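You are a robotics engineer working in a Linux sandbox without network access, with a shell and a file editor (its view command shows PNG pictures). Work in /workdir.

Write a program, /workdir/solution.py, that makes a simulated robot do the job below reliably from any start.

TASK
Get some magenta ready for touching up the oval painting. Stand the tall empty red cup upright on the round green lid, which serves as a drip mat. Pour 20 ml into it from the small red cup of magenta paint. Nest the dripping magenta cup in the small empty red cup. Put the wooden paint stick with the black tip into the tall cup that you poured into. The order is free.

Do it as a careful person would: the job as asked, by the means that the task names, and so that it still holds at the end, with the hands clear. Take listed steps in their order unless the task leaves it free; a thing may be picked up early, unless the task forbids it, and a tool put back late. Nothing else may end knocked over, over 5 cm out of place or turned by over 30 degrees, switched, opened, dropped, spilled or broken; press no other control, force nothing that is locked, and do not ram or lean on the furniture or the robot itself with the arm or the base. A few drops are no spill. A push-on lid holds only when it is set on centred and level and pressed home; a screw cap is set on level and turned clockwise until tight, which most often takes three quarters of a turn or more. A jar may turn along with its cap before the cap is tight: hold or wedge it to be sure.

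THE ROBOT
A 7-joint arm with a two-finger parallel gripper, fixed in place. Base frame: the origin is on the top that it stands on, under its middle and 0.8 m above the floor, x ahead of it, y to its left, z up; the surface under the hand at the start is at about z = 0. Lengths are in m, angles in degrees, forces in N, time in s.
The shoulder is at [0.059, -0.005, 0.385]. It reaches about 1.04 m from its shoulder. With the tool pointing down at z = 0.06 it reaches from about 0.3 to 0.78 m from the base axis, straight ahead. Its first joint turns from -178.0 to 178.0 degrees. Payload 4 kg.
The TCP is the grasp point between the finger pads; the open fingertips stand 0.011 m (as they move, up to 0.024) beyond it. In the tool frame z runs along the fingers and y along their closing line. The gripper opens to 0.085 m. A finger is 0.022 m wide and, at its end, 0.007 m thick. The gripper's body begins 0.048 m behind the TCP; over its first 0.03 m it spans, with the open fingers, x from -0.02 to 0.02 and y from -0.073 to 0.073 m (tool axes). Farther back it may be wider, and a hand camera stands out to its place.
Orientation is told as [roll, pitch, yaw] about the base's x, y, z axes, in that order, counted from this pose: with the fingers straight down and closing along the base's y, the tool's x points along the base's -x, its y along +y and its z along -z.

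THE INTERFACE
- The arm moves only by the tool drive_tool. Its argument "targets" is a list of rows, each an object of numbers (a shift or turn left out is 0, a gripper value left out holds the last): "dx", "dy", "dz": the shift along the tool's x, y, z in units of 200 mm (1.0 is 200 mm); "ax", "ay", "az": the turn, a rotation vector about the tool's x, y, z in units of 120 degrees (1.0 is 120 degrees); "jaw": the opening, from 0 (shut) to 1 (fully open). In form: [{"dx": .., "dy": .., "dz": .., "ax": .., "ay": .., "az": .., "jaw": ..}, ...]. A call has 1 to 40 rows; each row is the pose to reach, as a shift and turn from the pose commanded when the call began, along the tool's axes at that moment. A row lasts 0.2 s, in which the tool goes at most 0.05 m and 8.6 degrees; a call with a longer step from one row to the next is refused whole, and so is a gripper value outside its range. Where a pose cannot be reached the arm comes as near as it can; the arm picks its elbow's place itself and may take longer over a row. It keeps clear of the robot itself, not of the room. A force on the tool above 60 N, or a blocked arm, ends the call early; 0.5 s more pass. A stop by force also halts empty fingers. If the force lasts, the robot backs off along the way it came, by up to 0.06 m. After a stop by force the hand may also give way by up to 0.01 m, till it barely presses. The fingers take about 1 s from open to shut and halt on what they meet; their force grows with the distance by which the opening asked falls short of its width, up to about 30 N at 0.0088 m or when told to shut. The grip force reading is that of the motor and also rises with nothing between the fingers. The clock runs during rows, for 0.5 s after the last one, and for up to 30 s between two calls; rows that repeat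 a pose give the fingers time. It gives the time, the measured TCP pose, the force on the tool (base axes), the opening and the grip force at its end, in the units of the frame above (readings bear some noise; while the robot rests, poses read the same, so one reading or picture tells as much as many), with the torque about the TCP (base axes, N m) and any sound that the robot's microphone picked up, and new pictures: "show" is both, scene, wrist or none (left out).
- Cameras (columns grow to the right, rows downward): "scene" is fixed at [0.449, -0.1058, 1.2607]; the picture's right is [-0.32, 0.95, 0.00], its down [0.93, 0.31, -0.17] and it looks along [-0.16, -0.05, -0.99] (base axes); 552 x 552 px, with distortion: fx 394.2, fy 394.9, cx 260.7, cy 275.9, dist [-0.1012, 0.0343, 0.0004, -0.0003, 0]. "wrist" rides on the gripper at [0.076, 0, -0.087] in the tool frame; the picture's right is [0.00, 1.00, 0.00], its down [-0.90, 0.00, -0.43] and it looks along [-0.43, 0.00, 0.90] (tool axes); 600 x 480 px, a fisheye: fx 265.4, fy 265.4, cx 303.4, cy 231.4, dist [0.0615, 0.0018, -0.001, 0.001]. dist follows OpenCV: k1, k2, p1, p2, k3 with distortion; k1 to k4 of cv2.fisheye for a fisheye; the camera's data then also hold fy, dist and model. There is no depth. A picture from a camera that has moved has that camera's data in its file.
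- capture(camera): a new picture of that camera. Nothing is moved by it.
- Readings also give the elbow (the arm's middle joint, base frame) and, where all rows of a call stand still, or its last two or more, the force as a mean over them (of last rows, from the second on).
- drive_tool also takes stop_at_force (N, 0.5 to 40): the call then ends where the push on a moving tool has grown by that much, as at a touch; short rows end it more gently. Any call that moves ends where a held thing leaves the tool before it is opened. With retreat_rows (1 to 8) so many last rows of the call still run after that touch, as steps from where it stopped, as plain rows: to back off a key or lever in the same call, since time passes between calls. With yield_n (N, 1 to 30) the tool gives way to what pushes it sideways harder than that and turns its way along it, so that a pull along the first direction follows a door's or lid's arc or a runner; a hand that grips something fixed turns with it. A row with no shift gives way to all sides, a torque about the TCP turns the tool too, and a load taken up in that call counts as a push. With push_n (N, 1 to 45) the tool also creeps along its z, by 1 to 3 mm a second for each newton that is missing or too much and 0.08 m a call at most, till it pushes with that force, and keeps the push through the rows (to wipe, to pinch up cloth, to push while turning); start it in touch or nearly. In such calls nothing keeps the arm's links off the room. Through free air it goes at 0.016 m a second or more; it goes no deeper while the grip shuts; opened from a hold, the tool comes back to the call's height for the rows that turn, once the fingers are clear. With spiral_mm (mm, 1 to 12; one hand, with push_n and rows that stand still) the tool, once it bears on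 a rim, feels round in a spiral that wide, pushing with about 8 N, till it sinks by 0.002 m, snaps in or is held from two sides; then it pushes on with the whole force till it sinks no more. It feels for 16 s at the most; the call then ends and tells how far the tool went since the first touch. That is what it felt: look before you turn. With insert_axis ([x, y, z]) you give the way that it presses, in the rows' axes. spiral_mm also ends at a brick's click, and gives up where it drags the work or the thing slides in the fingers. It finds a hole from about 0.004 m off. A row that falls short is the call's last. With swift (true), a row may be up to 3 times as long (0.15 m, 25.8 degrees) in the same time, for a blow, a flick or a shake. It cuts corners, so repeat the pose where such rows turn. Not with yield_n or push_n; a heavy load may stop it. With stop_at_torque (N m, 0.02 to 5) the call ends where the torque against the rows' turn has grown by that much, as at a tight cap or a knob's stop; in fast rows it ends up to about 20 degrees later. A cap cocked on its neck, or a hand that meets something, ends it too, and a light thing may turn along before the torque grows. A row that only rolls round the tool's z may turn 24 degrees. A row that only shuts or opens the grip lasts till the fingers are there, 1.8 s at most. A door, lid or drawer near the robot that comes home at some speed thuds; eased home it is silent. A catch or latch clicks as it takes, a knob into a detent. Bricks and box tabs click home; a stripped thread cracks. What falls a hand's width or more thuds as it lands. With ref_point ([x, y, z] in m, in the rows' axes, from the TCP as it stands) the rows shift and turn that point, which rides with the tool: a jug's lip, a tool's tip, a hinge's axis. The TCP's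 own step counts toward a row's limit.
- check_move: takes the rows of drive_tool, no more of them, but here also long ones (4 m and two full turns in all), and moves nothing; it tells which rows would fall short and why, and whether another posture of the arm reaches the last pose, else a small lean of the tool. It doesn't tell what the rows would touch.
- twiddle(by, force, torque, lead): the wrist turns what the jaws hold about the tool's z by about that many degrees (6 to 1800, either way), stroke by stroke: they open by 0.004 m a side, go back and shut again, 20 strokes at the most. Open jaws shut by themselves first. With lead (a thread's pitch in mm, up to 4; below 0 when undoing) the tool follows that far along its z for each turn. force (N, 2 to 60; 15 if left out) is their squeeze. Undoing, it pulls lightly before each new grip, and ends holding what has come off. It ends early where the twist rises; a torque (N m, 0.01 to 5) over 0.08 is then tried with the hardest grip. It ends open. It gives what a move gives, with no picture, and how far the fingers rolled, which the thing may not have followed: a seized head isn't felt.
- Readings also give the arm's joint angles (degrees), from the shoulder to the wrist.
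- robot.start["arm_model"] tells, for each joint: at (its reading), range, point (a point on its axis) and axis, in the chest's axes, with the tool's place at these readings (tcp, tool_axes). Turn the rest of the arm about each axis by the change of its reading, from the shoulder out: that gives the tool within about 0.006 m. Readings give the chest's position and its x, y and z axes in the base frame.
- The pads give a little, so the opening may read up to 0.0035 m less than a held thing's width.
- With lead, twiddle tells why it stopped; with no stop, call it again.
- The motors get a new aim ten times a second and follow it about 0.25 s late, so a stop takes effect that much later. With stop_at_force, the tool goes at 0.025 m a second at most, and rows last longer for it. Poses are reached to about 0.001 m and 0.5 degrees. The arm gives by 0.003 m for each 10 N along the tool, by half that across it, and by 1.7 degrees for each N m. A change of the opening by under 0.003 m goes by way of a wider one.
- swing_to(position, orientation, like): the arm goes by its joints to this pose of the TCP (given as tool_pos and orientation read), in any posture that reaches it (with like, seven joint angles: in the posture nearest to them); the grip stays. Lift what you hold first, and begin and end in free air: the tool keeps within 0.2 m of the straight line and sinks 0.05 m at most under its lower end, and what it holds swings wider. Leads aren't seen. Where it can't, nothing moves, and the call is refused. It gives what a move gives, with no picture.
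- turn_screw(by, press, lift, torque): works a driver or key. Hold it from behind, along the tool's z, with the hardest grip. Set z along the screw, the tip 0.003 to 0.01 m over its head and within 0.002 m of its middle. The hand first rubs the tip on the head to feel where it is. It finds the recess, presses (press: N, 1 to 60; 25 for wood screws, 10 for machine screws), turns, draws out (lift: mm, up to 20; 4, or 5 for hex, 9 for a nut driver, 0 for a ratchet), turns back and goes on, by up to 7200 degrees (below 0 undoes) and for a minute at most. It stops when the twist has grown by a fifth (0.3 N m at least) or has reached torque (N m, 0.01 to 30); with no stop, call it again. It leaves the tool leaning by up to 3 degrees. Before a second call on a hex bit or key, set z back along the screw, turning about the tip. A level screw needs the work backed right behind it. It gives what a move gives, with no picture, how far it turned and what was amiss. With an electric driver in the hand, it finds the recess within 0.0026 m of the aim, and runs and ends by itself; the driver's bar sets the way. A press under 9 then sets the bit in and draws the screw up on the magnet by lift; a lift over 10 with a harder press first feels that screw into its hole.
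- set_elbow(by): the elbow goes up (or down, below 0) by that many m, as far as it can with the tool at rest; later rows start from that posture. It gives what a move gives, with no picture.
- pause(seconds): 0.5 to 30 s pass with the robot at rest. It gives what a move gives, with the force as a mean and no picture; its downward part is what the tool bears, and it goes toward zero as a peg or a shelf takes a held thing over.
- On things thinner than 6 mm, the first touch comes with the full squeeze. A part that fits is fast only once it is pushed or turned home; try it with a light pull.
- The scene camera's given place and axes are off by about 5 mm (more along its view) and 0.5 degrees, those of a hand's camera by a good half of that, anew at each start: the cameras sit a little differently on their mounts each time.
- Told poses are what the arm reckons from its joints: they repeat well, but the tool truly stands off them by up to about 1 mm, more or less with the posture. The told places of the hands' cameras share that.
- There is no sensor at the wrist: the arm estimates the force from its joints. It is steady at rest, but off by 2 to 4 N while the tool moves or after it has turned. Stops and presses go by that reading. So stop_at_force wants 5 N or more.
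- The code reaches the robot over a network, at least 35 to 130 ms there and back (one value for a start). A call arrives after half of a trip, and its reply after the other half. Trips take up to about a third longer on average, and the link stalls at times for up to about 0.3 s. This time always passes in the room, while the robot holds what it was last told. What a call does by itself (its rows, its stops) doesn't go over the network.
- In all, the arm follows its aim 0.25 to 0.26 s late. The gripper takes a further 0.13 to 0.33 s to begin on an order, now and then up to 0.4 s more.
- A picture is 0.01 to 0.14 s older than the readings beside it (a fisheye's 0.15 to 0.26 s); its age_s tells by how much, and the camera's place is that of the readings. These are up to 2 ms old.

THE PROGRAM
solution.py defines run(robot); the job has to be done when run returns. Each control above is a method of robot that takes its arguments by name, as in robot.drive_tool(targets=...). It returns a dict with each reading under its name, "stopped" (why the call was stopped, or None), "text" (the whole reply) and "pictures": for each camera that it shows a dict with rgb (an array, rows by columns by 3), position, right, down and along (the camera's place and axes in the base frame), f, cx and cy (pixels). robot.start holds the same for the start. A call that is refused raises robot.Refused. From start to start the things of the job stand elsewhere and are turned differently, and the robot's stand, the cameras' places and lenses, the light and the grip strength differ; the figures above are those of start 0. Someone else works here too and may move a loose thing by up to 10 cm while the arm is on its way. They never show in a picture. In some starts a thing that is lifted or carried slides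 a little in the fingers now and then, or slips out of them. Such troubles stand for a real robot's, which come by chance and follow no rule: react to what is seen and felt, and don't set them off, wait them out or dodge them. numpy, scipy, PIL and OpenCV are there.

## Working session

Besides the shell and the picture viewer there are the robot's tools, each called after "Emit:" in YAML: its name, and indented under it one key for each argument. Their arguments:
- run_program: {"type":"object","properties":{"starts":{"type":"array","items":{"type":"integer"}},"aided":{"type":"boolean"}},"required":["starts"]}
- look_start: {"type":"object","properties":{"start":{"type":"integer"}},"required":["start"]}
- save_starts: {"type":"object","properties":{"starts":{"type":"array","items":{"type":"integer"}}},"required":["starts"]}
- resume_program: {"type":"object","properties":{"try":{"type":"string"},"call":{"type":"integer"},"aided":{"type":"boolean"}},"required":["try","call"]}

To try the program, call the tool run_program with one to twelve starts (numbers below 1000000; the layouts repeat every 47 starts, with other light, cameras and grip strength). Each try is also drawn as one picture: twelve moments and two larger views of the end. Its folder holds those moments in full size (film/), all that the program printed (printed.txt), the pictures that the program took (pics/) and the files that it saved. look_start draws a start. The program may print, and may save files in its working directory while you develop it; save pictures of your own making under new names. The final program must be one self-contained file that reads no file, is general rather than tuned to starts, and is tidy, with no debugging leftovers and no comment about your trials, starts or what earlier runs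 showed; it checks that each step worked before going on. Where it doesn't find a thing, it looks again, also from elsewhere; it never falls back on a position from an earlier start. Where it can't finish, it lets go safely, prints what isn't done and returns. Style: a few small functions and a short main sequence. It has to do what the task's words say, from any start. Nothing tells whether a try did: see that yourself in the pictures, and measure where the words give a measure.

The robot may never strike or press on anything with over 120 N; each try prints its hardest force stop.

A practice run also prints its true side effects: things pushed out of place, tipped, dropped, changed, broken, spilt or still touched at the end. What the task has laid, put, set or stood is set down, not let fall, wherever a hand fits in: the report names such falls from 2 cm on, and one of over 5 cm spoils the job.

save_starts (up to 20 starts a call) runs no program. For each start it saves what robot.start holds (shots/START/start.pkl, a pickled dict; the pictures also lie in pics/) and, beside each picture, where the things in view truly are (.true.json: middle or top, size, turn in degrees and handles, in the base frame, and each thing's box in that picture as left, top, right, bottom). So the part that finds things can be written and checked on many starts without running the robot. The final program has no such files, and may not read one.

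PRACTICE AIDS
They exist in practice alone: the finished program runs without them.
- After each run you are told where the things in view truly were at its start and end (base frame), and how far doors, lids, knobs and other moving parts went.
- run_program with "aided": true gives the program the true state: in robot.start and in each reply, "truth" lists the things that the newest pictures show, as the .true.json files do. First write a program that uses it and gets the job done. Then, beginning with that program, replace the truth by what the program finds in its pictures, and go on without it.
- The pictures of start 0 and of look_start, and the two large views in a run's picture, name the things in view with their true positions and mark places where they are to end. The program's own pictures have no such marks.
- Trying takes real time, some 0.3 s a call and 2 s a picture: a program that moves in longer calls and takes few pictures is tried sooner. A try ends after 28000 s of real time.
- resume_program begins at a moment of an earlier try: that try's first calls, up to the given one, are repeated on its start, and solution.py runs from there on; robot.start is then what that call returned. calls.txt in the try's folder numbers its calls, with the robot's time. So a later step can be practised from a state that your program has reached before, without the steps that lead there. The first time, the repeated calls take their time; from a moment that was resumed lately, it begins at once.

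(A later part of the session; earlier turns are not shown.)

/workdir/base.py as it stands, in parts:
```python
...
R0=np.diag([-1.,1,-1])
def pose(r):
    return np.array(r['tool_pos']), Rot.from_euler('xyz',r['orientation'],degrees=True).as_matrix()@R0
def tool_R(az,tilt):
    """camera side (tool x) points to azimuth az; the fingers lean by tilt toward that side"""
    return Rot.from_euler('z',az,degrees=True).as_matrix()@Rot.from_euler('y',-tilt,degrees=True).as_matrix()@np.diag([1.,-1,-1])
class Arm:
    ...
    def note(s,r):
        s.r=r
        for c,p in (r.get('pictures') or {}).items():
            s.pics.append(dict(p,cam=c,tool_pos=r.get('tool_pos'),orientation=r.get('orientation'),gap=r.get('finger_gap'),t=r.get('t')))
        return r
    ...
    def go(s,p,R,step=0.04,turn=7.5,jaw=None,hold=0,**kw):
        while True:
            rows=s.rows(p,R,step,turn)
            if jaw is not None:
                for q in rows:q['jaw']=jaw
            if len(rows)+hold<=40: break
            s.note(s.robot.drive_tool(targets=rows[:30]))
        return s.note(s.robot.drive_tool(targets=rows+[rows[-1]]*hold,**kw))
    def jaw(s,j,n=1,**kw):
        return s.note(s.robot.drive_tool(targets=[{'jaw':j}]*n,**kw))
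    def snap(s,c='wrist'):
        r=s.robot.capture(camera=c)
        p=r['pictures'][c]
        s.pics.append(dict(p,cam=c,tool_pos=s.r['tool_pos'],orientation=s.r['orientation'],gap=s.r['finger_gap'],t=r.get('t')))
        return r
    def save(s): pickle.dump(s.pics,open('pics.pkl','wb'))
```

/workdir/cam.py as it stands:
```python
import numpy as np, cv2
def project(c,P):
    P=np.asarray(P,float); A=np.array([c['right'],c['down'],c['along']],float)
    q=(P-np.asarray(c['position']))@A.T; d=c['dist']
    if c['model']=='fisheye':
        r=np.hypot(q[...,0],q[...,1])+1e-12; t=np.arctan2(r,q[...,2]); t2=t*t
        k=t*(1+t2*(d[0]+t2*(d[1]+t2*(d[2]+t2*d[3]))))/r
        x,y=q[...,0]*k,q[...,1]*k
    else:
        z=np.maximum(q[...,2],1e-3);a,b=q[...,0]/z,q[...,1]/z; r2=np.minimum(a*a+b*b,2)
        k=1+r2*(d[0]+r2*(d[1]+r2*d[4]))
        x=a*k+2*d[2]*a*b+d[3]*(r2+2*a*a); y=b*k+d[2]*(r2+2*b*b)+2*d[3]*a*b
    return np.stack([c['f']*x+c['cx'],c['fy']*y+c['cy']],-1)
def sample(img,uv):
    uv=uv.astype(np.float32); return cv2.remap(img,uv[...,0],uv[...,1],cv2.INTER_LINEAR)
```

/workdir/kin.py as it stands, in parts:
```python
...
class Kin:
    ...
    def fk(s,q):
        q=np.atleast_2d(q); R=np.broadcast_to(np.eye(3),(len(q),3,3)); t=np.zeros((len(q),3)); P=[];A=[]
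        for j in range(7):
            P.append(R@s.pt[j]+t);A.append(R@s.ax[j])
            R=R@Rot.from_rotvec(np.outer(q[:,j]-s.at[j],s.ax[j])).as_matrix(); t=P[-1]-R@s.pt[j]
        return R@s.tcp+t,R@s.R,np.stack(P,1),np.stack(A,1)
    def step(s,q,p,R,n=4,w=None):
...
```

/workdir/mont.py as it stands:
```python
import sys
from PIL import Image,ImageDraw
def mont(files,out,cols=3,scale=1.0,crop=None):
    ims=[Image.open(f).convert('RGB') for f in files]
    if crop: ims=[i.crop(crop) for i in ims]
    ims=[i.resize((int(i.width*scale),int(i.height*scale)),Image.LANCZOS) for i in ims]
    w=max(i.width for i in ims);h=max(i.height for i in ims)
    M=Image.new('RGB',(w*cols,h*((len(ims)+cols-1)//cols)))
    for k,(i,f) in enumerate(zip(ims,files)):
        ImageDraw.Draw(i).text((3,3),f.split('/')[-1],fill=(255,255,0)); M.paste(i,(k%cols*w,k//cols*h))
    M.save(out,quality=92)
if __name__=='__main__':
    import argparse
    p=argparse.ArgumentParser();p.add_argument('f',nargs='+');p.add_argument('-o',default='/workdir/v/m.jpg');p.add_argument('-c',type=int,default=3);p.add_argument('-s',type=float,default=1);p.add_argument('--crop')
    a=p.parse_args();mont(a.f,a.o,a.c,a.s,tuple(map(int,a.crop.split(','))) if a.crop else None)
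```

Emit:
run_program:
  starts: [0]
  aided: true

```text
start 0: the program ran to its end; ended at 26 s after 10 calls; force stops 0; side effects: none; picture: runs/007_start0/film.png
truly, at the start (base frame, m): mixing cup middle [0.023, -0.502, 0.043], turned -131.0 degrees; tub lid middle [0.727, 0.05, 0.005], turned -38.0 degrees; cup of magenta paint middle [0.465, -0.162, 0.024], turned -16.0 degrees; spare paint cup middle [0.305, -0.07, 0.024], turned 144.0 degrees; paint stick middle [0.457, -0.056, 0.001], turned 56.0 degrees; oval painting middle [0.682, -0.273, 0.063], turned 165.0 degrees; cup of black paint middle [0.305, -0.185, 0.043], turned 180.0 degrees; cup of purple paint middle [0.32, -0.295, 0.024], turned 111.0 degrees; cup of yellow paint middle [0.325, -0.385, 0.024], turned 110.0 degrees; yoghurt pot middle [0.583, -0.473, 0.03], turned -37.0 degrees
truly, at the end (base frame, m): mixing cup middle [0.023, -0.502, 0.043], turned -131.0 degrees; tub lid middle [0.727, 0.05, 0.005], turned -38.0 degrees
7.6 [0.5748, -0.0899, 0.424] [-0.2, 30.0, 170.0] [-11.4, 9.9, -1.3, 100.0, -0.1, 40.0, 0.2] None
[-4.0, -11.9, 9.2, 91.1, -13.8, 12.2, 15.6]
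[18.2, -13.8, 24.5, 91.3, 20.7, 12.7, 75.6]
```

```bash
cd /workdir; cat > handview.py <<'E'
import pickle,numpy as np,cv2
from cam import *; from base import *
P=[p for p in pickle.load(open('runs/007_start0/pics.pkl','rb')) if p['cam']=='scene']
out=[]
for k,ax in((0,1),(1,0),(2,0),(4,0)):
    c=P[k];p,R=pose(c)
    z,u=np.meshgrid(np.arange(-0.36,0.05,.0005),np.arange(.16,-.12,-.0005))
    X=p+z[...,None]*R[:,2]+u[...,None]*R[:,ax]
    im=sample(c['rgb'],project(c,X))[...,::-1].copy()
    im=(255*(im/255.)**0.6).astype(np.uint8)
    for v in np.arange(-0.35,0.05,0.05): x=int((v+.36)/.0005);cv2.line(im,(x,0),(x,560),(0,255,0),1);cv2.putText(im,f'{v:.2f}',(x+2,12),0,.4,(0,255,255))
    for v in np.arange(-0.1,0.16,0.05): y=int((.16-v)/.0005);cv2.line(im,(0,y),(820,y),(0,255,0),1);cv2.putText(im,f'{v:.2f}',(2,y-2),0,.4,(0,255,255))
    out.append(im)
cv2.imwrite('v/m.jpg',np.vstack([np.hstack(out[:2]),np.hstack(out[2:])]))
E
python3 handview.py
```

```text
(no output)
```

View /workdir/v/m.jpg

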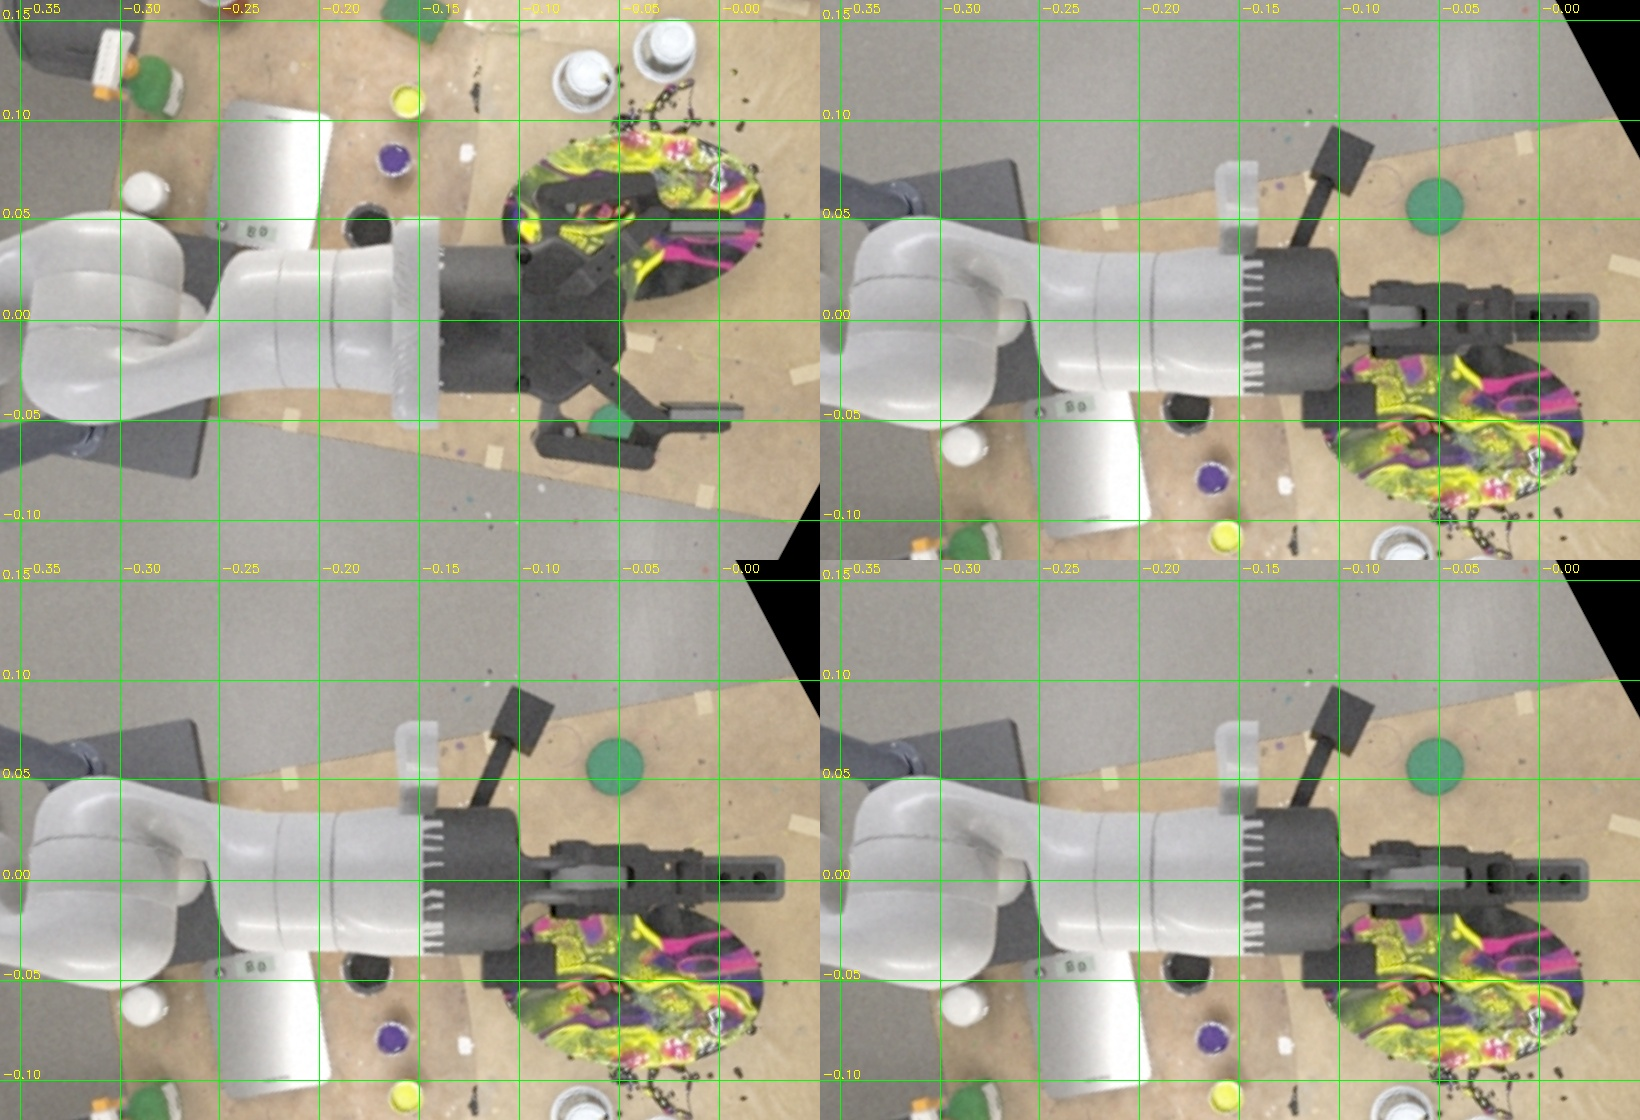

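```bash
cd /workdir; cat >> base.py <<'E'
def tr(r,name):
    for t in r['truth']:
        if t['name']==name: return t
def show(r,tag=''):
    print(tag,r['t'],r['tool_pos'],r['orientation'],'gap',r['finger_gap'],r['gripper_force'],'F',r['wrist_force'],r['stopped'],r['joint angles'],[l for l in r['text'].split('\n') if 'sound' in l or 'reach' in l or 'hear' in l])
def swing(a,K,p,R,q0):
    q=np.radians(q0)[None]
    p0,Ra,_,_=K.fk(q);w=Rot.from_matrix(Ra[0].T@R).as_rotvec()
    for k in range(1,31): q=K.step(q,p0[0]+(np.array(p)-p0[0])*k/30,Ra[0]@Rot.from_rotvec(w*k/30).as_matrix())
    o=Rot.from_matrix(R@R0.T).as_euler('xyz',degrees=True)
    return a.note(a.robot.swing_to(position=list(map(float,p)),orientation=list(map(float,o)),like=np.degrees(q[0]).tolist()))
Z=np.array([0,0,1.])
def hd(az): return np.array([np.cos(np.radians(az)),np.sin(np.radians(az)),0])
E
cat > probe3.py <<'E'
def run(robot):
    a=Arm(robot);K=Kin(robot.start)
    tall=np.array(tr(robot.start,'mixing cup')['centre'])*[1,1,0]
    mag=np.array(tr(robot.start,'cup of magenta paint')['centre'])*[1,1,0]
    sp=np.array(tr(robot.start,'spare paint cup')['centre'])*[1,1,0]
    R=tool_R(-30,35)
    show(swing(a,K,tall+Z*.3-R[:,2]*.1,R,[-40,20,0,100,0,40,0]))
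    g=tall+Z*.08
    show(a.go(g-R[:,2]*.08,R,hold=2,show='wrist'))
    show(a.go(g,R,hold=2,show='wrist'))
    show(a.jaw(0,show='wrist'),'grip')
    show(a.go(g+Z*.06,R,hold=2,show='wrist'));print(tr(a.r,'mixing cup'))
    s=np.array([0.27,-0.37,0.018])
    show(a.go(s+Z*.14,R))
    show(a.go(s+Z*.085,R))
    show(a.go(s+Z*.077,R,step=.002,stop_at_force=6,show='wrist'),'down');print(tr(a.r,'mixing cup'))
    show(a.jaw(1,show='wrist'));print(tr(a.r,'mixing cup'))
    s=np.array(tr(a.r,'mixing cup')['centre'])*[1,1,0]+Z*.018
    show(a.go(s+Z*.2,tool_R(-30,0),hold=2,show='wrist'))
    R=tool_R(-10,30)
    show(a.go(mag+Z*.16-R[:,2]*.05,R,jaw=.75))
    g=mag+Z*.047
    show(a.go(g-R[:,2]*.06,R,hold=2,show='wrist'))
    show(a.go(g,R,hold=2,show='wrist'))
    show(a.jaw(0,show='wrist'),'grip');print(tr(a.r,'cup of magenta paint'))
    show(a.go(g+Z*.14,R,step=.015,hold=2,show='wrist'));print(tr(a.r,'cup of magenta paint'))
    az=-80;h=hd(az)
    def P(al):
        up=Z*np.cos(np.radians(al))+h*np.sin(np.radians(al));fw=h*np.cos(np.radians(al))-Z*np.sin(np.radians(al))
        drop=min(.048*np.cos(np.radians(al)),.022/np.tan(np.radians(al+9)))
        lip=s+Z*(.085+.007+drop)-h*.012
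        return lip-fw*.023-up*.001,tool_R(az,30-al)
    show(a.go(P(0)[0]+Z*.02,P(0)[1],step=.015,turn=4))
    for al in(10,20,30,35,40,45,50,55,60,65):
        show(a.go(*P(al),turn=2,hold=2,show='wrist' if al>=30 else 'none'),al)
        if al>=30:
            robot.pause(seconds=4);a.snap()
    for al in(50,30,0): a.go(*P(al),turn=4)
    a.snap();print(tr(a.snap(),'cup of magenta paint'))
    show(a.go(s+Z*.22,tool_R(az,0),step=.015,turn=3,hold=2,show='both'))
    a.save()
E
cat base.py kin.py probe3.py > solution.py
```

```text
(no output)
```

Emit:
run_program:
  starts: [26]
  aided: true

```text
start 26: the program ran to its end; ended at 107 s after 48 calls; force stops 0; side effects: cup mix broken; picture: runs/008_start26/film.png
truly, at the start (base frame, m): mixing cup middle [0.41, -0.463, 0.043], turned 25.0 degrees; tub lid middle [0.032, 0.254, 0.005], turned -64.0 degrees; cup of magenta paint middle [0.397, -0.103, 0.024], turned -22.0 degrees; spare paint cup middle [0.03, -0.241, 0.024], turned -38.0 degrees; paint stick middle [-0.075, -0.39, 0.001], turned -46.0 degrees; kitchen roll middle [0.685, -0.35, 0.115], turned -90.0 degrees; sponge middle [0.524, -0.189, 0.016]; medium pump middle [0.6, -0.51, 0.196], slid to -0.0 (shut 0.0, open 0.013); cup of yellow paint middle [0.385, -0.175, 0.024], turned -160.0 degrees; stick pot middle [0.65, -0.19, 0.049], turned -90.0 degrees; cup of purple paint middle [0.295, -0.18, 0.024], turned -159.0 degrees; small spray bottle trigger middle [0.299, -0.55, 0.18], turned to -0.0 degrees (shut 0.0, open 20.0); medium jug middle [0.62, -0.51, 0.082], turned -90.0 degrees; small spray bottle middle [0.33, -0.55, 0.112], turned 0.0 degrees; cup of black paint middle [0.185, -0.195, 0.043], turned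 -90.0 degrees; kitchen scale middle [0.24, -0.37, 0.009], turned -90.0 degrees
truly, at the end (base frame, m): mixing cup middle [0.272, -0.373, 0.061], turned 25.0 degrees; tub lid middle [0.032, 0.254, 0.005], turned -64.0 degrees; cup of magenta paint middle [0.397, -0.103, 0.024], turned -22.0 degrees; spare paint cup middle [0.03, -0.241, 0.024], turned -38.0 degrees; paint stick middle [-0.075, -0.39, 0.001], turned -46.0 degrees; small spray bottle trigger middle [0.299, -0.55, 0.18], turned to -0.0 degrees (shut 0.0, open 20.0); kitchen scale middle [0.24, -0.37, 0.009], turned -90.0 degrees; small spray bottle middle [0.33, -0.55, 0.112], turned 0.0 degrees; kitchen scale tare button middle [0.154, -0.425, 0.019], slid to -0.0 (shut 0.0, open 0.002); dial middle [0.18, -0.54, 0.048], turned to 0.0 degrees (shut 0.0, open 355.0); cup of black paint middle [0.185, -0.195, 0.043], turned -90.0 degrees; cup of purple paint middle [0.295, -0.18, 0.024], turned -159.0 degrees; kitchen timer middle [0.18, -0.54, 0.017], turned -80.0 degrees; cup of yellow paint middle [0.385, -0.175, 0.024], turned -160.0 degrees; medium pump middle [0.6, -0.51, 0.196], slid to -0.0 (shut 0.0, open 0.013); sponge middle [0.524, -0.189, 0.016]
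truly, parts that move: medium pump slides from 0 (shut) to 13 (open) mm: -0 at the start, -0 to -0 on the way, -0 at the end; small spray bottle trigger turns from 0 (shut) to 20 (open) degrees: -0 at the start, -0 to -0 on the way, -0 at the end; dial turns from 0 (shut) to 355 (open) degrees: 0 at the start, 0 to 0 on the way, 0 at the end; kitchen scale tare button slides from 0 (shut) to 2 (open) mm: -0 at the start, -0 to -0 on the way, -0 at the end
 0.046, 0.048], 'yaw': -22.0, 'tilt': 0, 'foot_top_z': [0.0, 0.048]}
 36.3 [0.362, -0.148, 0.1954] [-1.3, 24.1, 166.0] gap 0.0 23.0 F [0.3, -1.1, -1.7] None [-86.5, 54.9, -85.5, 144.9, -81.2, -51.3, 98.6] ['out of reach, approached as far as the arm can: row 1 (row 1: joint 4 at its end (1 is at the shoulder); short by 0.007 m and 1.0 degrees)']
{'name': 'cup of magenta paint', 'centre': [0.397, -0.103, 0.024], 'size': [0.048, 0.046, 0.048], 'yaw': -22.0, 'tilt': 0, 'foot_top_z': [0.0, 0.048]}
 37.4 [0.3555, -0.1661, 0.1946] [-1.3, 24.0, 160.6] gap 0.0 22.8 F [1.8, 1.0, -0.6] None [-88.4, 55.7, -85.9, 144.8, -80.9, -53.6, 95.4] ['out of reach, approached as far as the arm can: row 2 (row 2: joint 4 at its end (1 is at the shoulder); short by 0.006 m and 2.0 degrees)']
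10 44.6 [0.2655, -0.3385, 0.1607] [-0.2, 20.2, 99.7] gap 0.0 22.2 F [2.4, 0.4, -0.9] None [-97.6, 57.8, -73.5, 132.1, -84.4, -64.7, 64.2] []
20 46.8 [0.2663, -0.3391, 0.1568] [-0.1, 10.2, 99.9] gap 0.0 22.5 F [1.7, -0.1, 0.2] None [-100.7, 59.8, -74.9, 123.2, -98.2, -63.4, 81.2] []
30 49.0 [0.2656, -0.3407, 0.1476] [0.0, -0.3, 100.2] gap 0.0 22.5 F [1.9, -1.3, -0.4] None [-101.7, 65.0, -75.8, 113.4, -109.1, -68.3, 95.5] []
35 55.4 [0.267, -0.3426, 0.1459] [0.4, -4.9, 100.2] gap 0.0 22.2 F [2.5, -0.8, 0.0] None [-101.1, 67.0, -75.7, 108.4, -113.6, -71.4, 100.8] []
40 61.8 [0.267, -0.3433, 0.1427] [-0.2, -9.8, 99.9] gap 0.0 22.4 F [2.0, -0.1, -0.6] None [-101.1, 69.4, -75.7, 103.7, -117.6, -74.3, 105.6] []
45 68.2 [0.2667, -0.3441, 0.1417] [-0.1, -15.1, 99.9] gap 0.0 22.1 F [3.0, 0.5, -0.2] None [-100.4, 71.6, -75.5, 98.4, -121.6, -78.3, 110.3] []
50 74.6 [0.2673, -0.3463, 0.1401] [0.3, -19.9, 100.2] gap 0.0 23.4 F [3.2, -0.5, 0.0] None [-99.0, 73.8, -74.9, 92.9, -124.7, -82.6, 114.4] []
55 81.0 [0.2673, -0.3474, 0.139] [-0.3, -25.1, 99.9] gap 0.0 23.1 F [2.8, 0.1, -0.5] None [-98.3, 76.2, -74.5, 87.5, -127.9, -86.6, 117.9] []
60 87.5 [0.268, -0.3486, 0.1377] [0.1, -30.0, 100.1] gap 0.0 22.8 F [2.6, -0.3, 0.4] None [-96.5, 78.3, -73.8, 81.9, -130.3, -91.2, 121.2] []
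65 93.9 [0.2681, -0.3514, 0.1365] [0.3, -35.2, 99.6] gap 0.0 22.8 F [2.2, 0.4, 1.0] None [-94.9, 80.7, -73.0, 75.7, -132.9, -96.0, 124.0] []
{'name': 'cup of magenta paint', 'centre': [0.397, -0.103, 0.024], 'size': [0.048, 0.046, 0.048], 'yaw': -22.0, 'tilt': 0, 'foot_top_z': [0.0, 0.048]}
 107.4 [0.2712, -0.3731, 0.2382] [-0.2, 0.1, 100.0] gap 0.0 22.3 F [2.5, -0.6, -0.7] None [-103.6, 55.8, -80.0, 103.0, -122.3, -74.3, 108.2] []
```

```bash
cd /workdir; head -24 runs/008_start26/printed.txt | cut -c1-330; P=runs/008_start26/pics; python3 mont.py $(ls $P/*wrist.png | sed -n 2,10p) -c 3 -s 0.9
```

```text
 10.6 [0.3603, -0.4345, 0.3814] [-0.1, 35.2, 149.7] gap 0.0851 0.0 F [-2.0, -3.8, -0.3] None [-79.7, 15.1, -15.6, 105.6, -28.9, 33.7, 55.9] []
 12.8 [0.3692, -0.4394, 0.1461] [0.2, 34.8, 150.3] gap 0.0851 0.1 F [-3.0, -3.7, -0.7] None [-92.5, 50.0, -38.5, 118.0, -33.5, -10.7, 77.2] []
 14.5 [0.4105, -0.463, 0.0797] [-0.1, 35.1, 150.1] gap 0.0851 0.0 F [-3.4, -4.4, 0.7] None [-86.9, 61.5, -36.8, 109.9, -30.2, -15.2, 76.4] []
grip 17.0 [0.4108, -0.4634, 0.0836] [0.1, 34.9, 150.1] gap 0.0528 22.0 F [-4.4, -2.9, 4.3] None [-86.4, 60.7, -36.3, 109.9, -30.8, -14.7, 76.2] ['heard: crack']
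 18.5 [0.4092, -0.4628, 0.1363] [-0.1, 35.0, 150.0] gap 0.0448 25.3 F [-2.3, -4.2, -1.0] None [-84.8, 51.7, -33.4, 110.8, -33.9, -7.6, 74.0] []
{'name': 'mixing cup', 'centre': [0.411, -0.464, 0.094], 'size': [0.072, 0.068, 0.085], 'yaw': 25.0, 'tilt': 0, 'foot_top_z': [0.051, 0.137]}
 20.6 [0.2701, -0.3693, 0.1574] [0.1, 35.0, 150.1] gap 0.0391 21.1 F [-3.6, -4.4, -0.4] None [-112.8, 48.9, -48.4, 135.8, -22.6, -17.9, 76.6] []
 21.6 [0.2703, -0.3709, 0.1036] [0.1, 35.2, 150.2] gap 0.0376 22.8 F [-3.1, -3.9, 2.7] None [-111.8, 60.7, -46.3, 135.6, -18.8, -27.5, 79.9] []
down 22.9 [0.2698, -0.3705, 0.1036] [0.1, 35.0, 150.1] gap 0.0376 22.8 F [0.0, 0.1, 1.0] stopped in row 3: the force on the tool changed by as much as was asked; the commanded pose now lies on the row's line, as far along as the tool got [-111.5, 60.4, -46.1, 135.6, -18.9, -27.4, 79.7] []
{'name': 'mixing cup', 'centre': [0.272, -0.372, 0.061], 'size': [0.072, 0.068, 0.085], 'yaw': 25.0, 'tilt': 0, 'foot_top_z': [0.018, 0.104]}
 24.5 [0.2698, -0.3705, 0.1035] [0.1, 35.0, 150.1] gap 0.0851 0.1 F [0.5, 0.0, 0.0] None [-111.6, 60.4, -46.1, 135.6, -18.9, -27.4, 79.7] []
{'name': 'mixing cup', 'centre': [0.272, -0.373, 0.061], 'size': [0.072, 0.068, 0.085], 'yaw': 25.0, 'tilt': 0, 'foot_top_z': [0.018, 0.103]}
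 27.1 [0.2725, -0.373, 0.2184] [-0.1, 0.1, 149.7] gap 0.0851 0.0 F [1.6, -1.2, -0.4] None [-47.3, 30.1, 19.0, 106.2, -13.4, 45.8, 43.0] []
 29.8 [0.3518, -0.1551, 0.2069] [-1.4, 23.7, 165.4] gap 0.0644 0.1 F [0.4, -1.4, -0.5] None [-72.3, 22.1, -43.1, 144.8, -58.5, -6.8, 79.4] ['out of reach, approached as far as the arm can: row 7 (row 7: joint 4 at its end (1 is at the shoulder); short by 0.023 m and 3.0 degrees)']
 31.2 [0.3518, -0.1541, 0.2051] [-1.2, 24.0, 165.5] gap 0.0644 0.1 F [1.0, -1.3, -1.7] None [-82.0, 28.9, -58.8, 145.1, -72.6, -17.1, 92.8] ['out of reach, approached as far as the arm can: row 1 (row 1: joint 4 at its end (1 is at the shoulder); short by 0.029 m and 2.0 degrees)']
 33.7 [0.3568, -0.1519, 0.1955] [-1.2, 23.6, 166.1] gap 0.0644 0.0 F [1.4, -1.0, -0.9] None [-88.0, 54.8, -85.9, 144.8, -82.4, -51.0, 100.6] ['out of reach, approached as far as the arm can: row 1 (row 1: joint 4 at its end (1 is at the shoulder); short by 0.024 m and 1.0 degrees)']
grip 35.5 [0.3568, -0.1519, 0.1955] [-1.2, 23.6, 166.1] gap 0.0 22.4 F [1.3, -1.0, -1.0] None [-88.0, 54.9, -85.9, 144.8, -82.4, -51.0, 100.6] []
{'name': 'cup of magenta paint', 'centre': [0.397, -0.103, 0.024], 'size': [0.048, 0.046, 0.048], 'yaw': -22.0, 'tilt': 0, 'foot_top_z': [0.0, 0.048]}
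 36.3 [0.362, -0.148, 0.1954] [-1.3, 24.1, 166.0] gap 0.0 23.0 F [0.3, -1.1, -1.7] None [-86.5, 54.9, -85.5, 144.9, -81.2, -51.3, 98.6] ['out of reach, approached as far as the arm can: row 1 (row 1: joint 4 at its end (1 is at the shoulder); short by 0.007 m and 1.0 degrees)']
{'name': 'cup of magenta paint', 'centre': [0.397, -0.103, 0.024], 'size': [0.048, 0.046, 0.048], 'yaw': -22.0, 'tilt': 0, 'foot_top_z': [0.0, 0.048]}
 37.4 [0.3555, -0.1661, 0.1946] [-1.3, 24.0, 160.6] gap 0.0 22.8 F [1.8, 1.0, -0.6] None [-88.4, 55.7, -85.9, 144.8, -80.9, -53.6, 95.4] ['out of reach, approached as far as the arm can: row 2 (row 2: joint 4 at its end (1 is at the shoulder); short by 0.006 m and 2.0 degrees)']
10 44.6 [0.2655, -0.3385, 0.1607] [-0.2, 20.2, 99.7] gap 0.0 22.2 F [2.4, 0.4, -0.9] None [-97.6, 57.8, -73.5, 132.1, -84.4, -64.7, 64.2] []
20 46.8 [0.2663, -0.3391, 0.1568] [-0.1, 10.2, 99.9] gap 0.0 22.5 F [1.7, -0.1, 0.2] None [-100.7, 59.8, -74.9, 123.2, -98.2, -63.4, 81.2] []
30 49.0 [0.2656, -0.3407, 0.1476] [0.0, -0.3, 100.2] gap 0.0 22.5 F [1.9, -1.3, -0.4] None [-101.7, 65.0, -75.8, 113.4, -109.1, -68.3, 95.5] []
```

View /workdir/v/m.jpg

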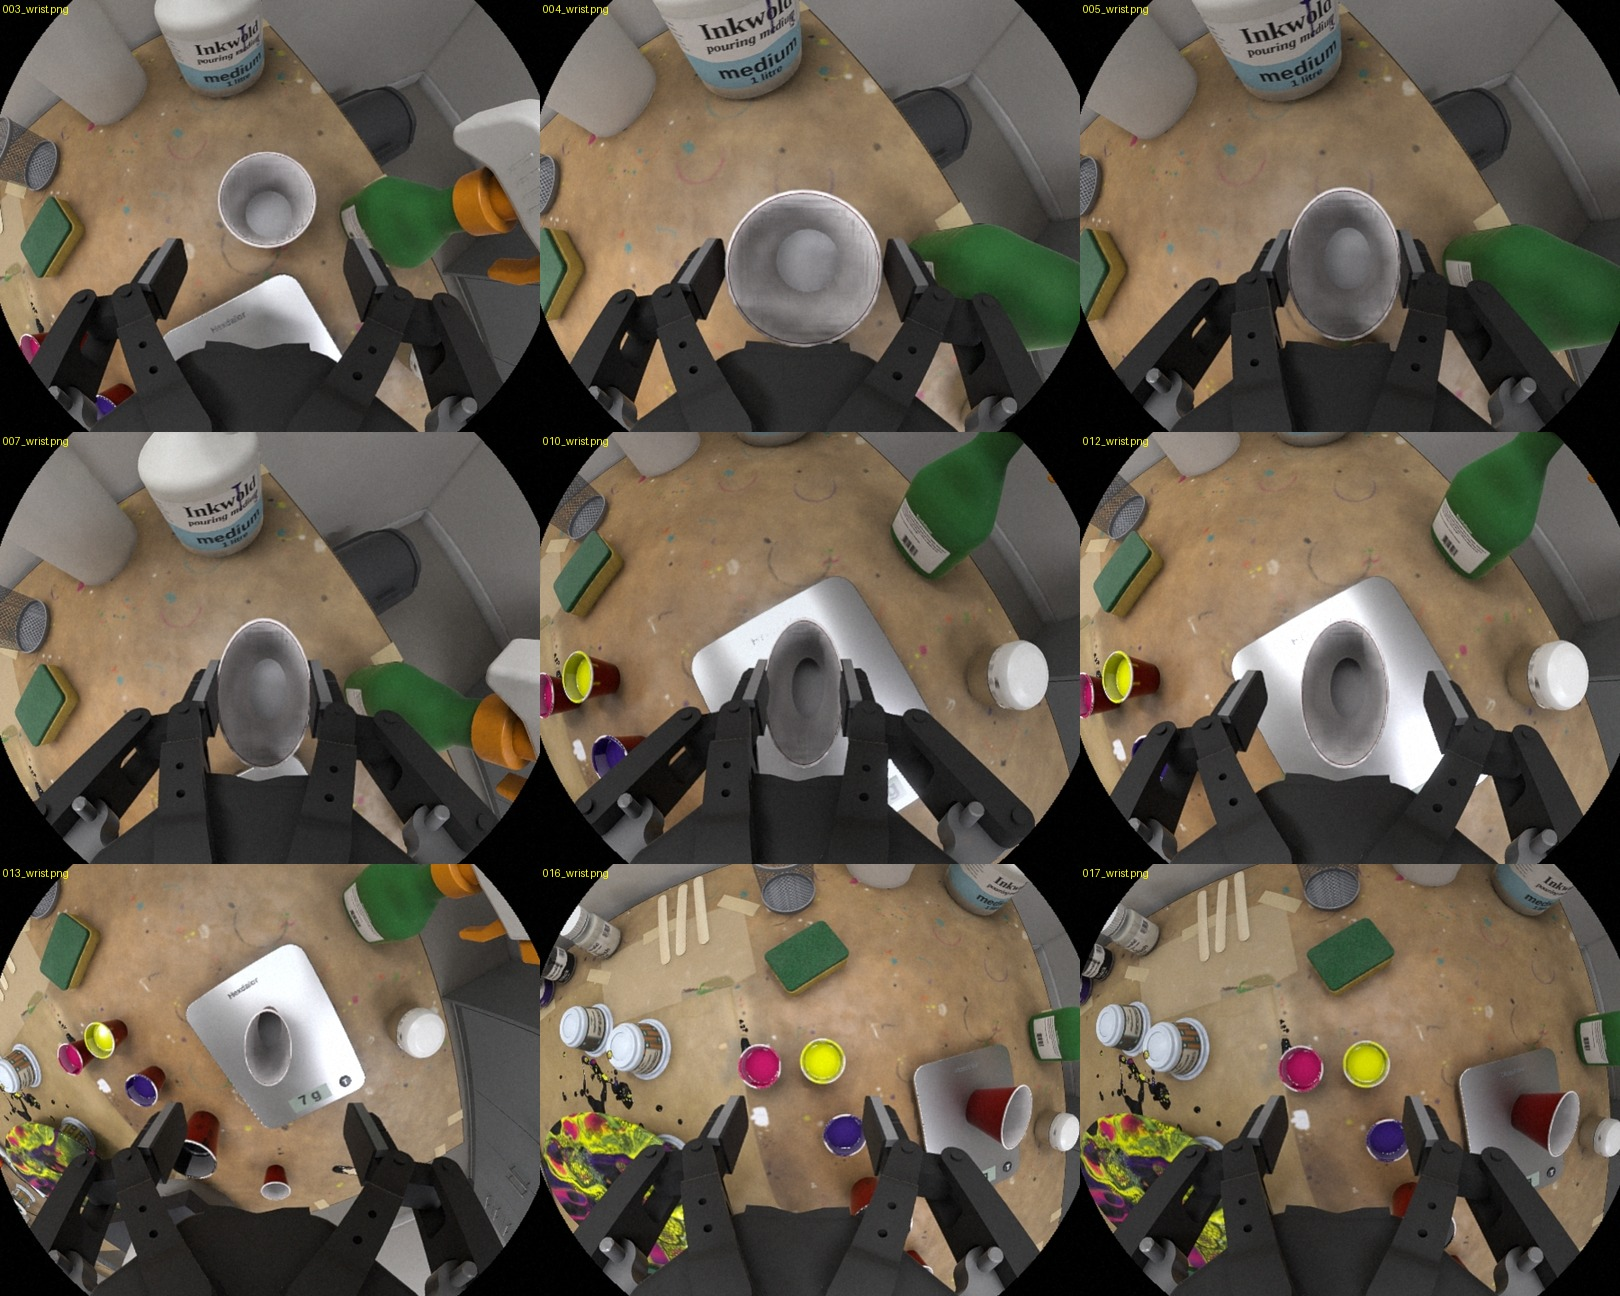

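```bash
cd /workdir; cat > probe4.py <<'E'
def run(robot):
    a=Arm(robot);K=Kin(robot.start)
    tall=np.array(tr(robot.start,'mixing cup')['centre'])*[1,1,0]
    mag=np.array(tr(robot.start,'cup of magenta paint')['centre'])*[1,1,0]
    def test(name,g,R,ws,op):
        for w in ws:
            a.go(g,R)
            r=a.jaw(w/.085,n=3);g1=(r['finger_gap'],r['gripper_force'],'crack' in r['text'])
            r=a.go(g+Z*.012,R,hold=5,show='wrist')
            t=tr(r,name);print(name[:6],w,g1,r['finger_gap'],r['gripper_force'],t['foot_top_z'],t['tilt'],t['size'],'crack' in r['text'],r['stopped'])
            a.go(g,R);a.jaw(op)
    R=tool_R(-30,35)
    swing(a,K,tall+Z*.3-R[:,2]*.1,R,[-40,20,0,100,0,40,0])
    g=tall+Z*.08
    a.go(g-R[:,2]*.08,R)
    test('mixing cup',g,R,[.070,.068,.066,.064,.062,.060,.057,.054,.05],1)
    a.go(g+Z*.2,R)
    R=tool_R(-90,20)
    a.go(mag+Z*.25,R,jaw=.75);a.go(mag+Z*.1,R)
    test('cup of magenta paint',mag+Z*.045,R,[.047,.045,.044,.043,.042,.040,.038,.036,.034],.75)
    a.save()
E
cat base.py kin.py probe4.py > solution.py
```

```text
(no output)
```

Emit:
run_program:
  starts: [26]
  aided: true

```text
start 26: the program ran to its end; ended at 148 s after 95 calls; force stops 0; side effects: cup mix broken; picture: runs/009_start26/film.png
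truly, at the start (base frame, m): mixing cup middle [0.41, -0.463, 0.043], turned 25.0 degrees; tub lid middle [0.032, 0.254, 0.005], turned -64.0 degrees; cup of magenta paint middle [0.397, -0.103, 0.024], turned -22.0 degrees; spare paint cup middle [0.03, -0.241, 0.024], turned -38.0 degrees; paint stick middle [-0.075, -0.39, 0.001], turned -46.0 degrees; kitchen roll middle [0.685, -0.35, 0.115], turned -90.0 degrees; sponge middle [0.524, -0.189, 0.016]; medium pump middle [0.6, -0.51, 0.196], slid to -0.0 (shut 0.0, open 0.013); cup of yellow paint middle [0.385, -0.175, 0.024], turned -160.0 degrees; stick pot middle [0.65, -0.19, 0.049], turned -90.0 degrees; cup of purple paint middle [0.295, -0.18, 0.024], turned -159.0 degrees; small spray bottle trigger middle [0.299, -0.55, 0.18], turned to -0.0 degrees (shut 0.0, open 20.0); medium jug middle [0.62, -0.51, 0.082], turned -90.0 degrees; small spray bottle middle [0.33, -0.55, 0.112], turned 0.0 degrees; cup of black paint middle [0.185, -0.195, 0.043], turned -90.0 degrees; kitchen scale middle [0.24, -0.37, 0.009], turned -90.0 degrees
truly, at the end (base frame, m): mixing cup middle [0.42, -0.469, 0.043], turned 25.0 degrees; tub lid middle [0.032, 0.254, 0.005], turned -64.0 degrees; cup of magenta paint middle [0.398, -0.107, 0.024], turned -18.0 degrees; spare paint cup middle [0.03, -0.241, 0.024], turned -38.0 degrees; paint stick middle [-0.075, -0.39, 0.001], turned -46.0 degrees; cup of yellow paint middle [0.385, -0.175, 0.024], turned -160.0 degrees; cup of purple paint middle [0.295, -0.18, 0.024], turned -159.0 degrees; sponge middle [0.524, -0.189, 0.016]; yoghurt pot middle [0.29, 0.093, 0.03], turned 50.0 degrees; cup of black paint middle [0.185, -0.195, 0.043], turned -90.0 degrees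; stick pot middle [0.65, -0.19, 0.049], turned -90.0 degrees; stir stick middle [0.68, -0.047, 0.001], turned -90.0 degrees; stir stick middle [0.676, -0.011, 0.001], turned -95.0 degrees; stir stick middle [0.672, 0.025, 0.001], turned -89.0 degrees; kitchen scale middle [0.24, -0.37, 0.009], turned -90.0 degrees; oval painting middle [0.273, 0.182, 0.063], turned -105.0 degrees
truly, parts that move: medium pump slides from 0 (shut) to 13 (open) mm: -0 at the start, -0 to -0 on the way, -0 at the end; small spray bottle trigger turns from 0 (shut) to 20 (open) degrees: -0 at the start, -0 to -0 on the way, -0 at the end; dial turns from 0 (shut) to 355 (open) degrees: 0 at the start, 0 to 0 on the way, 0 at the end; kitchen scale tare button slides from 0 (shut) to 2 (open) mm: -0 at the start, -0 to -0 on the way, -0 at the end
mixing 0.07 (0.0709, 0.7, False) 0.0709 0.9 [0.012, 0.098] 1 [0.072, 0.068, 0.085] False None
mixing 0.068 (0.0684, 1.3, False) 0.0684 0.4 [0.012, 0.098] 0 [0.072, 0.068, 0.085] False None
mixing 0.066 (0.0669, 0.1, True) 0.0673 0.6 [0.011, 0.097] 0 [0.072, 0.068, 0.085] False None
mixing 0.064 (0.0652, 2.3, False) 0.0652 2.4 [0.011, 0.096] 0 [0.072, 0.068, 0.085] False None
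mixing 0.062 (0.064, 5.4, False) 0.0636 5.2 [0.009, 0.095] 1 [0.072, 0.068, 0.085] False None
mixing 0.06 (0.0629, 7.9, False) 0.0629 7.7 [0.01, 0.097] 1 [0.072, 0.068, 0.085] False None
mixing 0.057 (0.0604, 12.1, False) 0.0604 9.2 [0.009, 0.095] 0 [0.072, 0.068, 0.085] False None
mixing 0.054 (0.0572, 10.9, False) 0.0572 10.2 [0.009, 0.095] 0 [0.072, 0.068, 0.085] False None
mixing 0.05 (0.0528, 11.7, False) 0.0536 10.0 [0.008, 0.094] 0 [0.072, 0.068, 0.085] False None
cup of 0.047 (0.0471, 0.0, False) 0.0471 0.0 [0.0, 0.048] 0 [0.048, 0.046, 0.048] False None
cup of 0.045 (0.0456, 0.5, False) 0.0456 1.0 [0.013, 0.061] 0 [0.048, 0.046, 0.048] False None
cup of 0.044 (0.0464, 0.2, False) 0.058 0.0 [0.0, 0.048] 0 [0.048, 0.046, 0.048] False None
cup of 0.043 (0.0445, 3.9, False) 0.0445 3.7 [0.012, 0.061] 0 [0.048, 0.046, 0.048] False None
cup of 0.042 (0.0441, 6.1, False) 0.0441 6.2 [0.011, 0.06] 1 [0.048, 0.046, 0.048] False None
cup of 0.04 (0.0435, 11.4, False) 0.0435 11.4 [0.01, 0.06] 1 [0.048, 0.046, 0.048] False None
cup of 0.038 (0.0428, 15.9, False) 0.0428 16.8 [0.011, 0.06] 1 [0.048, 0.046, 0.048] False None
cup of 0.036 (0.042, 25.0, False) 0.042 24.8 [0.01, 0.059] 1 [0.048, 0.046, 0.048] False None
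cup of 0.034 (0.0416, 25.3, False) 0.0412 24.9 [0.011, 0.06] 0 [0.048, 0.046, 0.048] False None
```

```bash
cd /workdir; P=runs/009_start26/pics; ls $P/*wrist.png | tr '\n' ' '; sed -n 1,22p runs/009_start26/calls.txt | tr '\n' ';'; sed -n 50,72p runs/009_start26/calls.txt | tr '\n' ';'; python3 mont.py $(ls $P/*wrist.png | sed -n '2,5p;8p;10p;12,14p') -c 3 -s 1.5 --crop 130,160,480,420
```

```text
runs/009_start26/pics/000_wrist.png runs/009_start26/pics/007_wrist.png runs/009_start26/pics/013_wrist.png runs/009_start26/pics/019_wrist.png runs/009_start26/pics/025_wrist.png runs/009_start26/pics/031_wrist.png runs/009_start26/pics/037_wrist.png runs/009_start26/pics/043_wrist.png runs/009_start26/pics/049_wrist.png runs/009_start26/pics/055_wrist.png runs/009_start26/pics/065_wrist.png runs/009_start26/pics/071_wrist.png runs/009_start26/pics/078_wrist.png runs/009_start26/pics/084_wrist.png runs/009_start26/pics/090_wrist.png runs/009_start26/pics/096_wrist.png runs/009_start26/pics/102_wrist.png runs/009_start26/pics/108_wrist.png runs/009_start26/pics/114_wrist.png 1 10.6 s swing_to;2 12.5 s drive_tool;3 13.9 s drive_tool;4 15.7 s drive_tool;5 17.5 s drive_tool;6 18.4 s drive_tool;7 19.6 s drive_tool;8 20.4 s drive_tool;9 22.7 s drive_tool;10 24.5 s drive_tool;11 25.3 s drive_tool;12 26.5 s drive_tool;13 27.3 s drive_tool;14 29.6 s drive_tool;15 31.4 s drive_tool;16 32.3 s drive_tool;17 33.5 s drive_tool;18 34.3 s drive_tool;19 35.9 s drive_tool;20 37.7 s drive_tool;21 38.6 s drive_tool;22 40.0 s drive_tool;50 83.9 s drive_tool;51 84.9 s drive_tool;52 86.5 s drive_tool;53 88.3 s drive_tool;54 89.1 s drive_tool;55 90.3 s drive_tool;56 91.2 s drive_tool;57 92.8 s drive_tool;58 94.6 s drive_tool;59 95.5 s drive_tool;60 96.9 s drive_tool;61 97.7 s drive_tool;62 100.2 s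 drive_tool;63 102.7 s drive_tool;64 103.6 s drive_tool;65 104.8 s drive_tool;66 105.7 s drive_tool;67 107.5 s drive_tool;68 109.3 s drive_tool;69 110.1 s drive_tool;70 111.4 s drive_tool;71 112.2 s drive_tool;72 114.7 s drive_tool;
```

View /workdir/v/m.jpg

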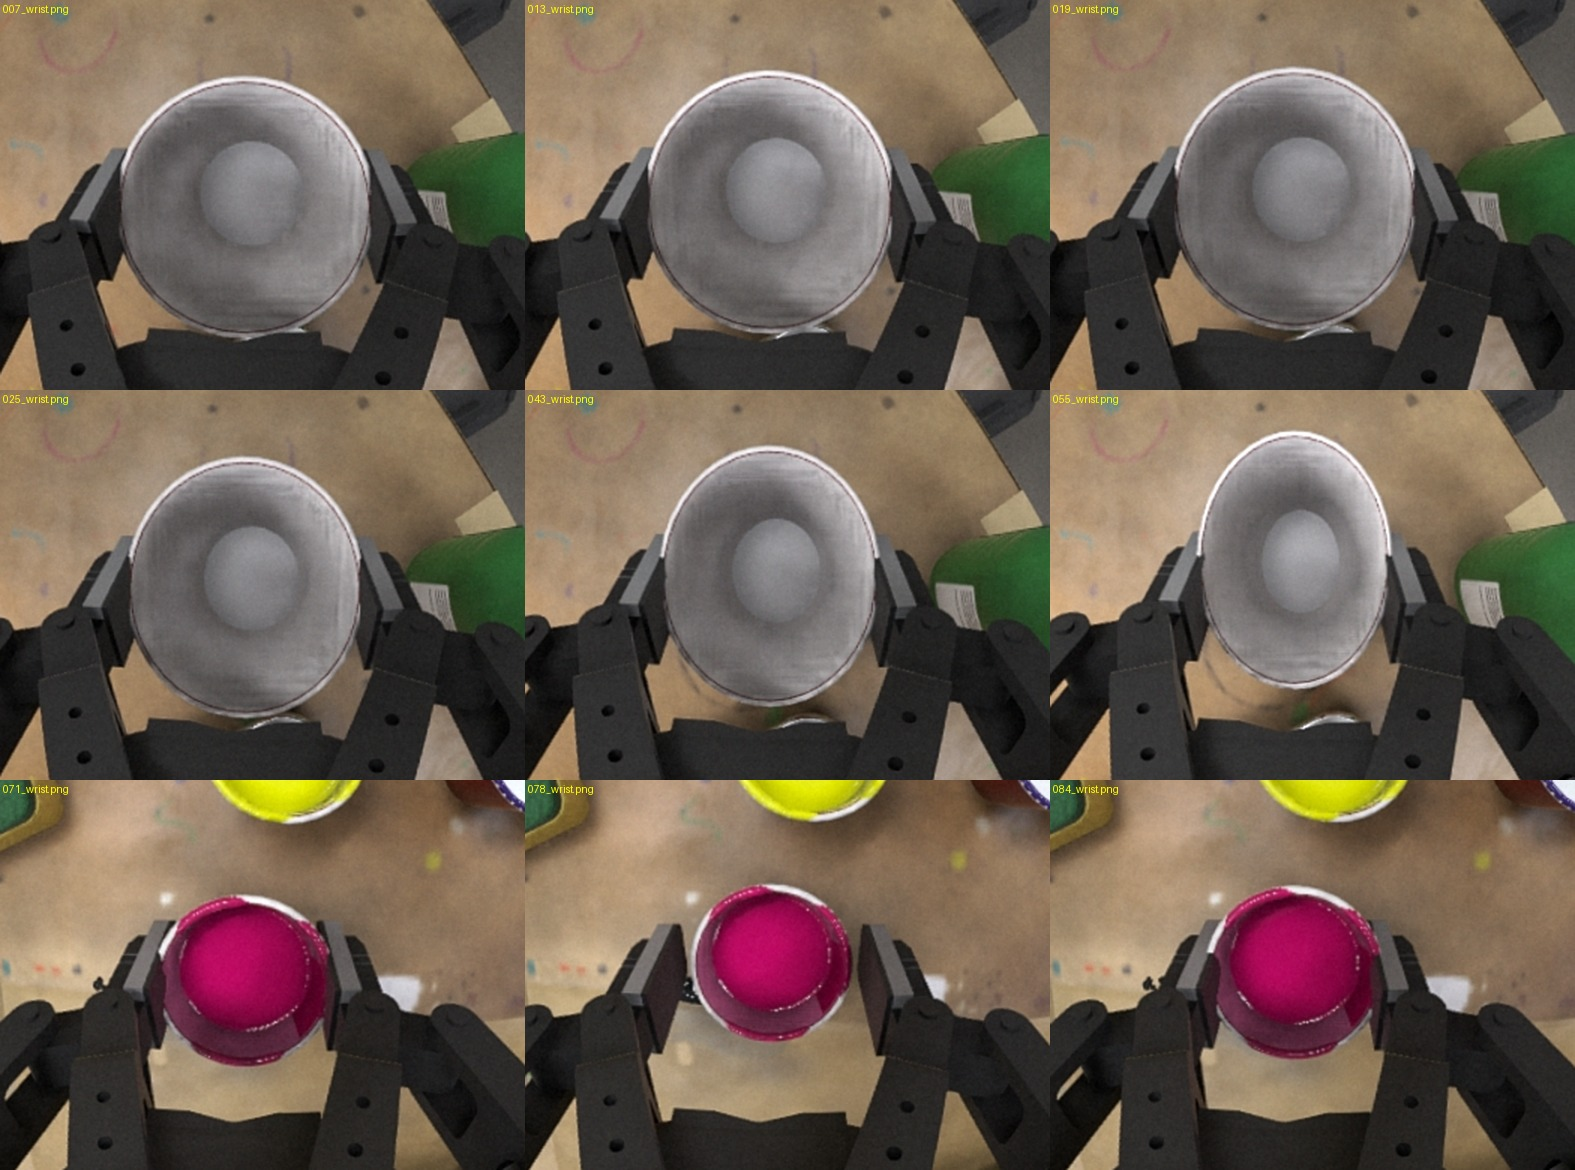

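```bash
cd /workdir; cat > probe5.py <<'E'
def run(robot):
    a=Arm(robot);K=Kin(robot.start)
    tall=np.array(tr(robot.start,'mixing cup')['centre'])*[1,1,0]
    def test(name,g,R,ws,op):
        for w in ws:
            a.go(g,R)
            r=a.jaw(w/.085,n=3);g1=(r['finger_gap'],r['gripper_force'],'crack' in r['text'])
            fs=[robot.pause(seconds=.5)['gripper_force'] for _ in range(4)]
            r=a.go(g+Z*.012,R,hold=3,show='wrist')
            t=tr(r,name);print(w,g1,fs,r['finger_gap'],t['foot_top_z'],t['tilt'],'crack' in r['text'],r['stopped'])
            a.go(g,R);a.jaw(op)
    k=int(round(tall[0]*100))
    tilt,z,ws={12:(0,.090,np.arange(.072,.0615,-.001)),10:(0,.070,np.arange(.072,.0615,-.001)),15:(60,.045,np.arange(.068,.0515,-.0015))}[k]
    print(tilt,z,tr(robot.start,'mixing cup'))
    R=tool_R(-90,tilt);g=tall+Z*z
    swing(a,K,tall+Z*.33,tool_R(-90,min(tilt,20)),[-80,20,0,100,0,40,0])
    a.go(g-R[:,2]*.03+Z*.07,R)
    test('mixing cup',g,R,np.round(ws,4),1)
    a.go(g+Z*.1,R,show='wrist',hold=2)
    a.save()
E
cat base.py kin.py probe5.py > solution.py
```

```text
(no output)
```

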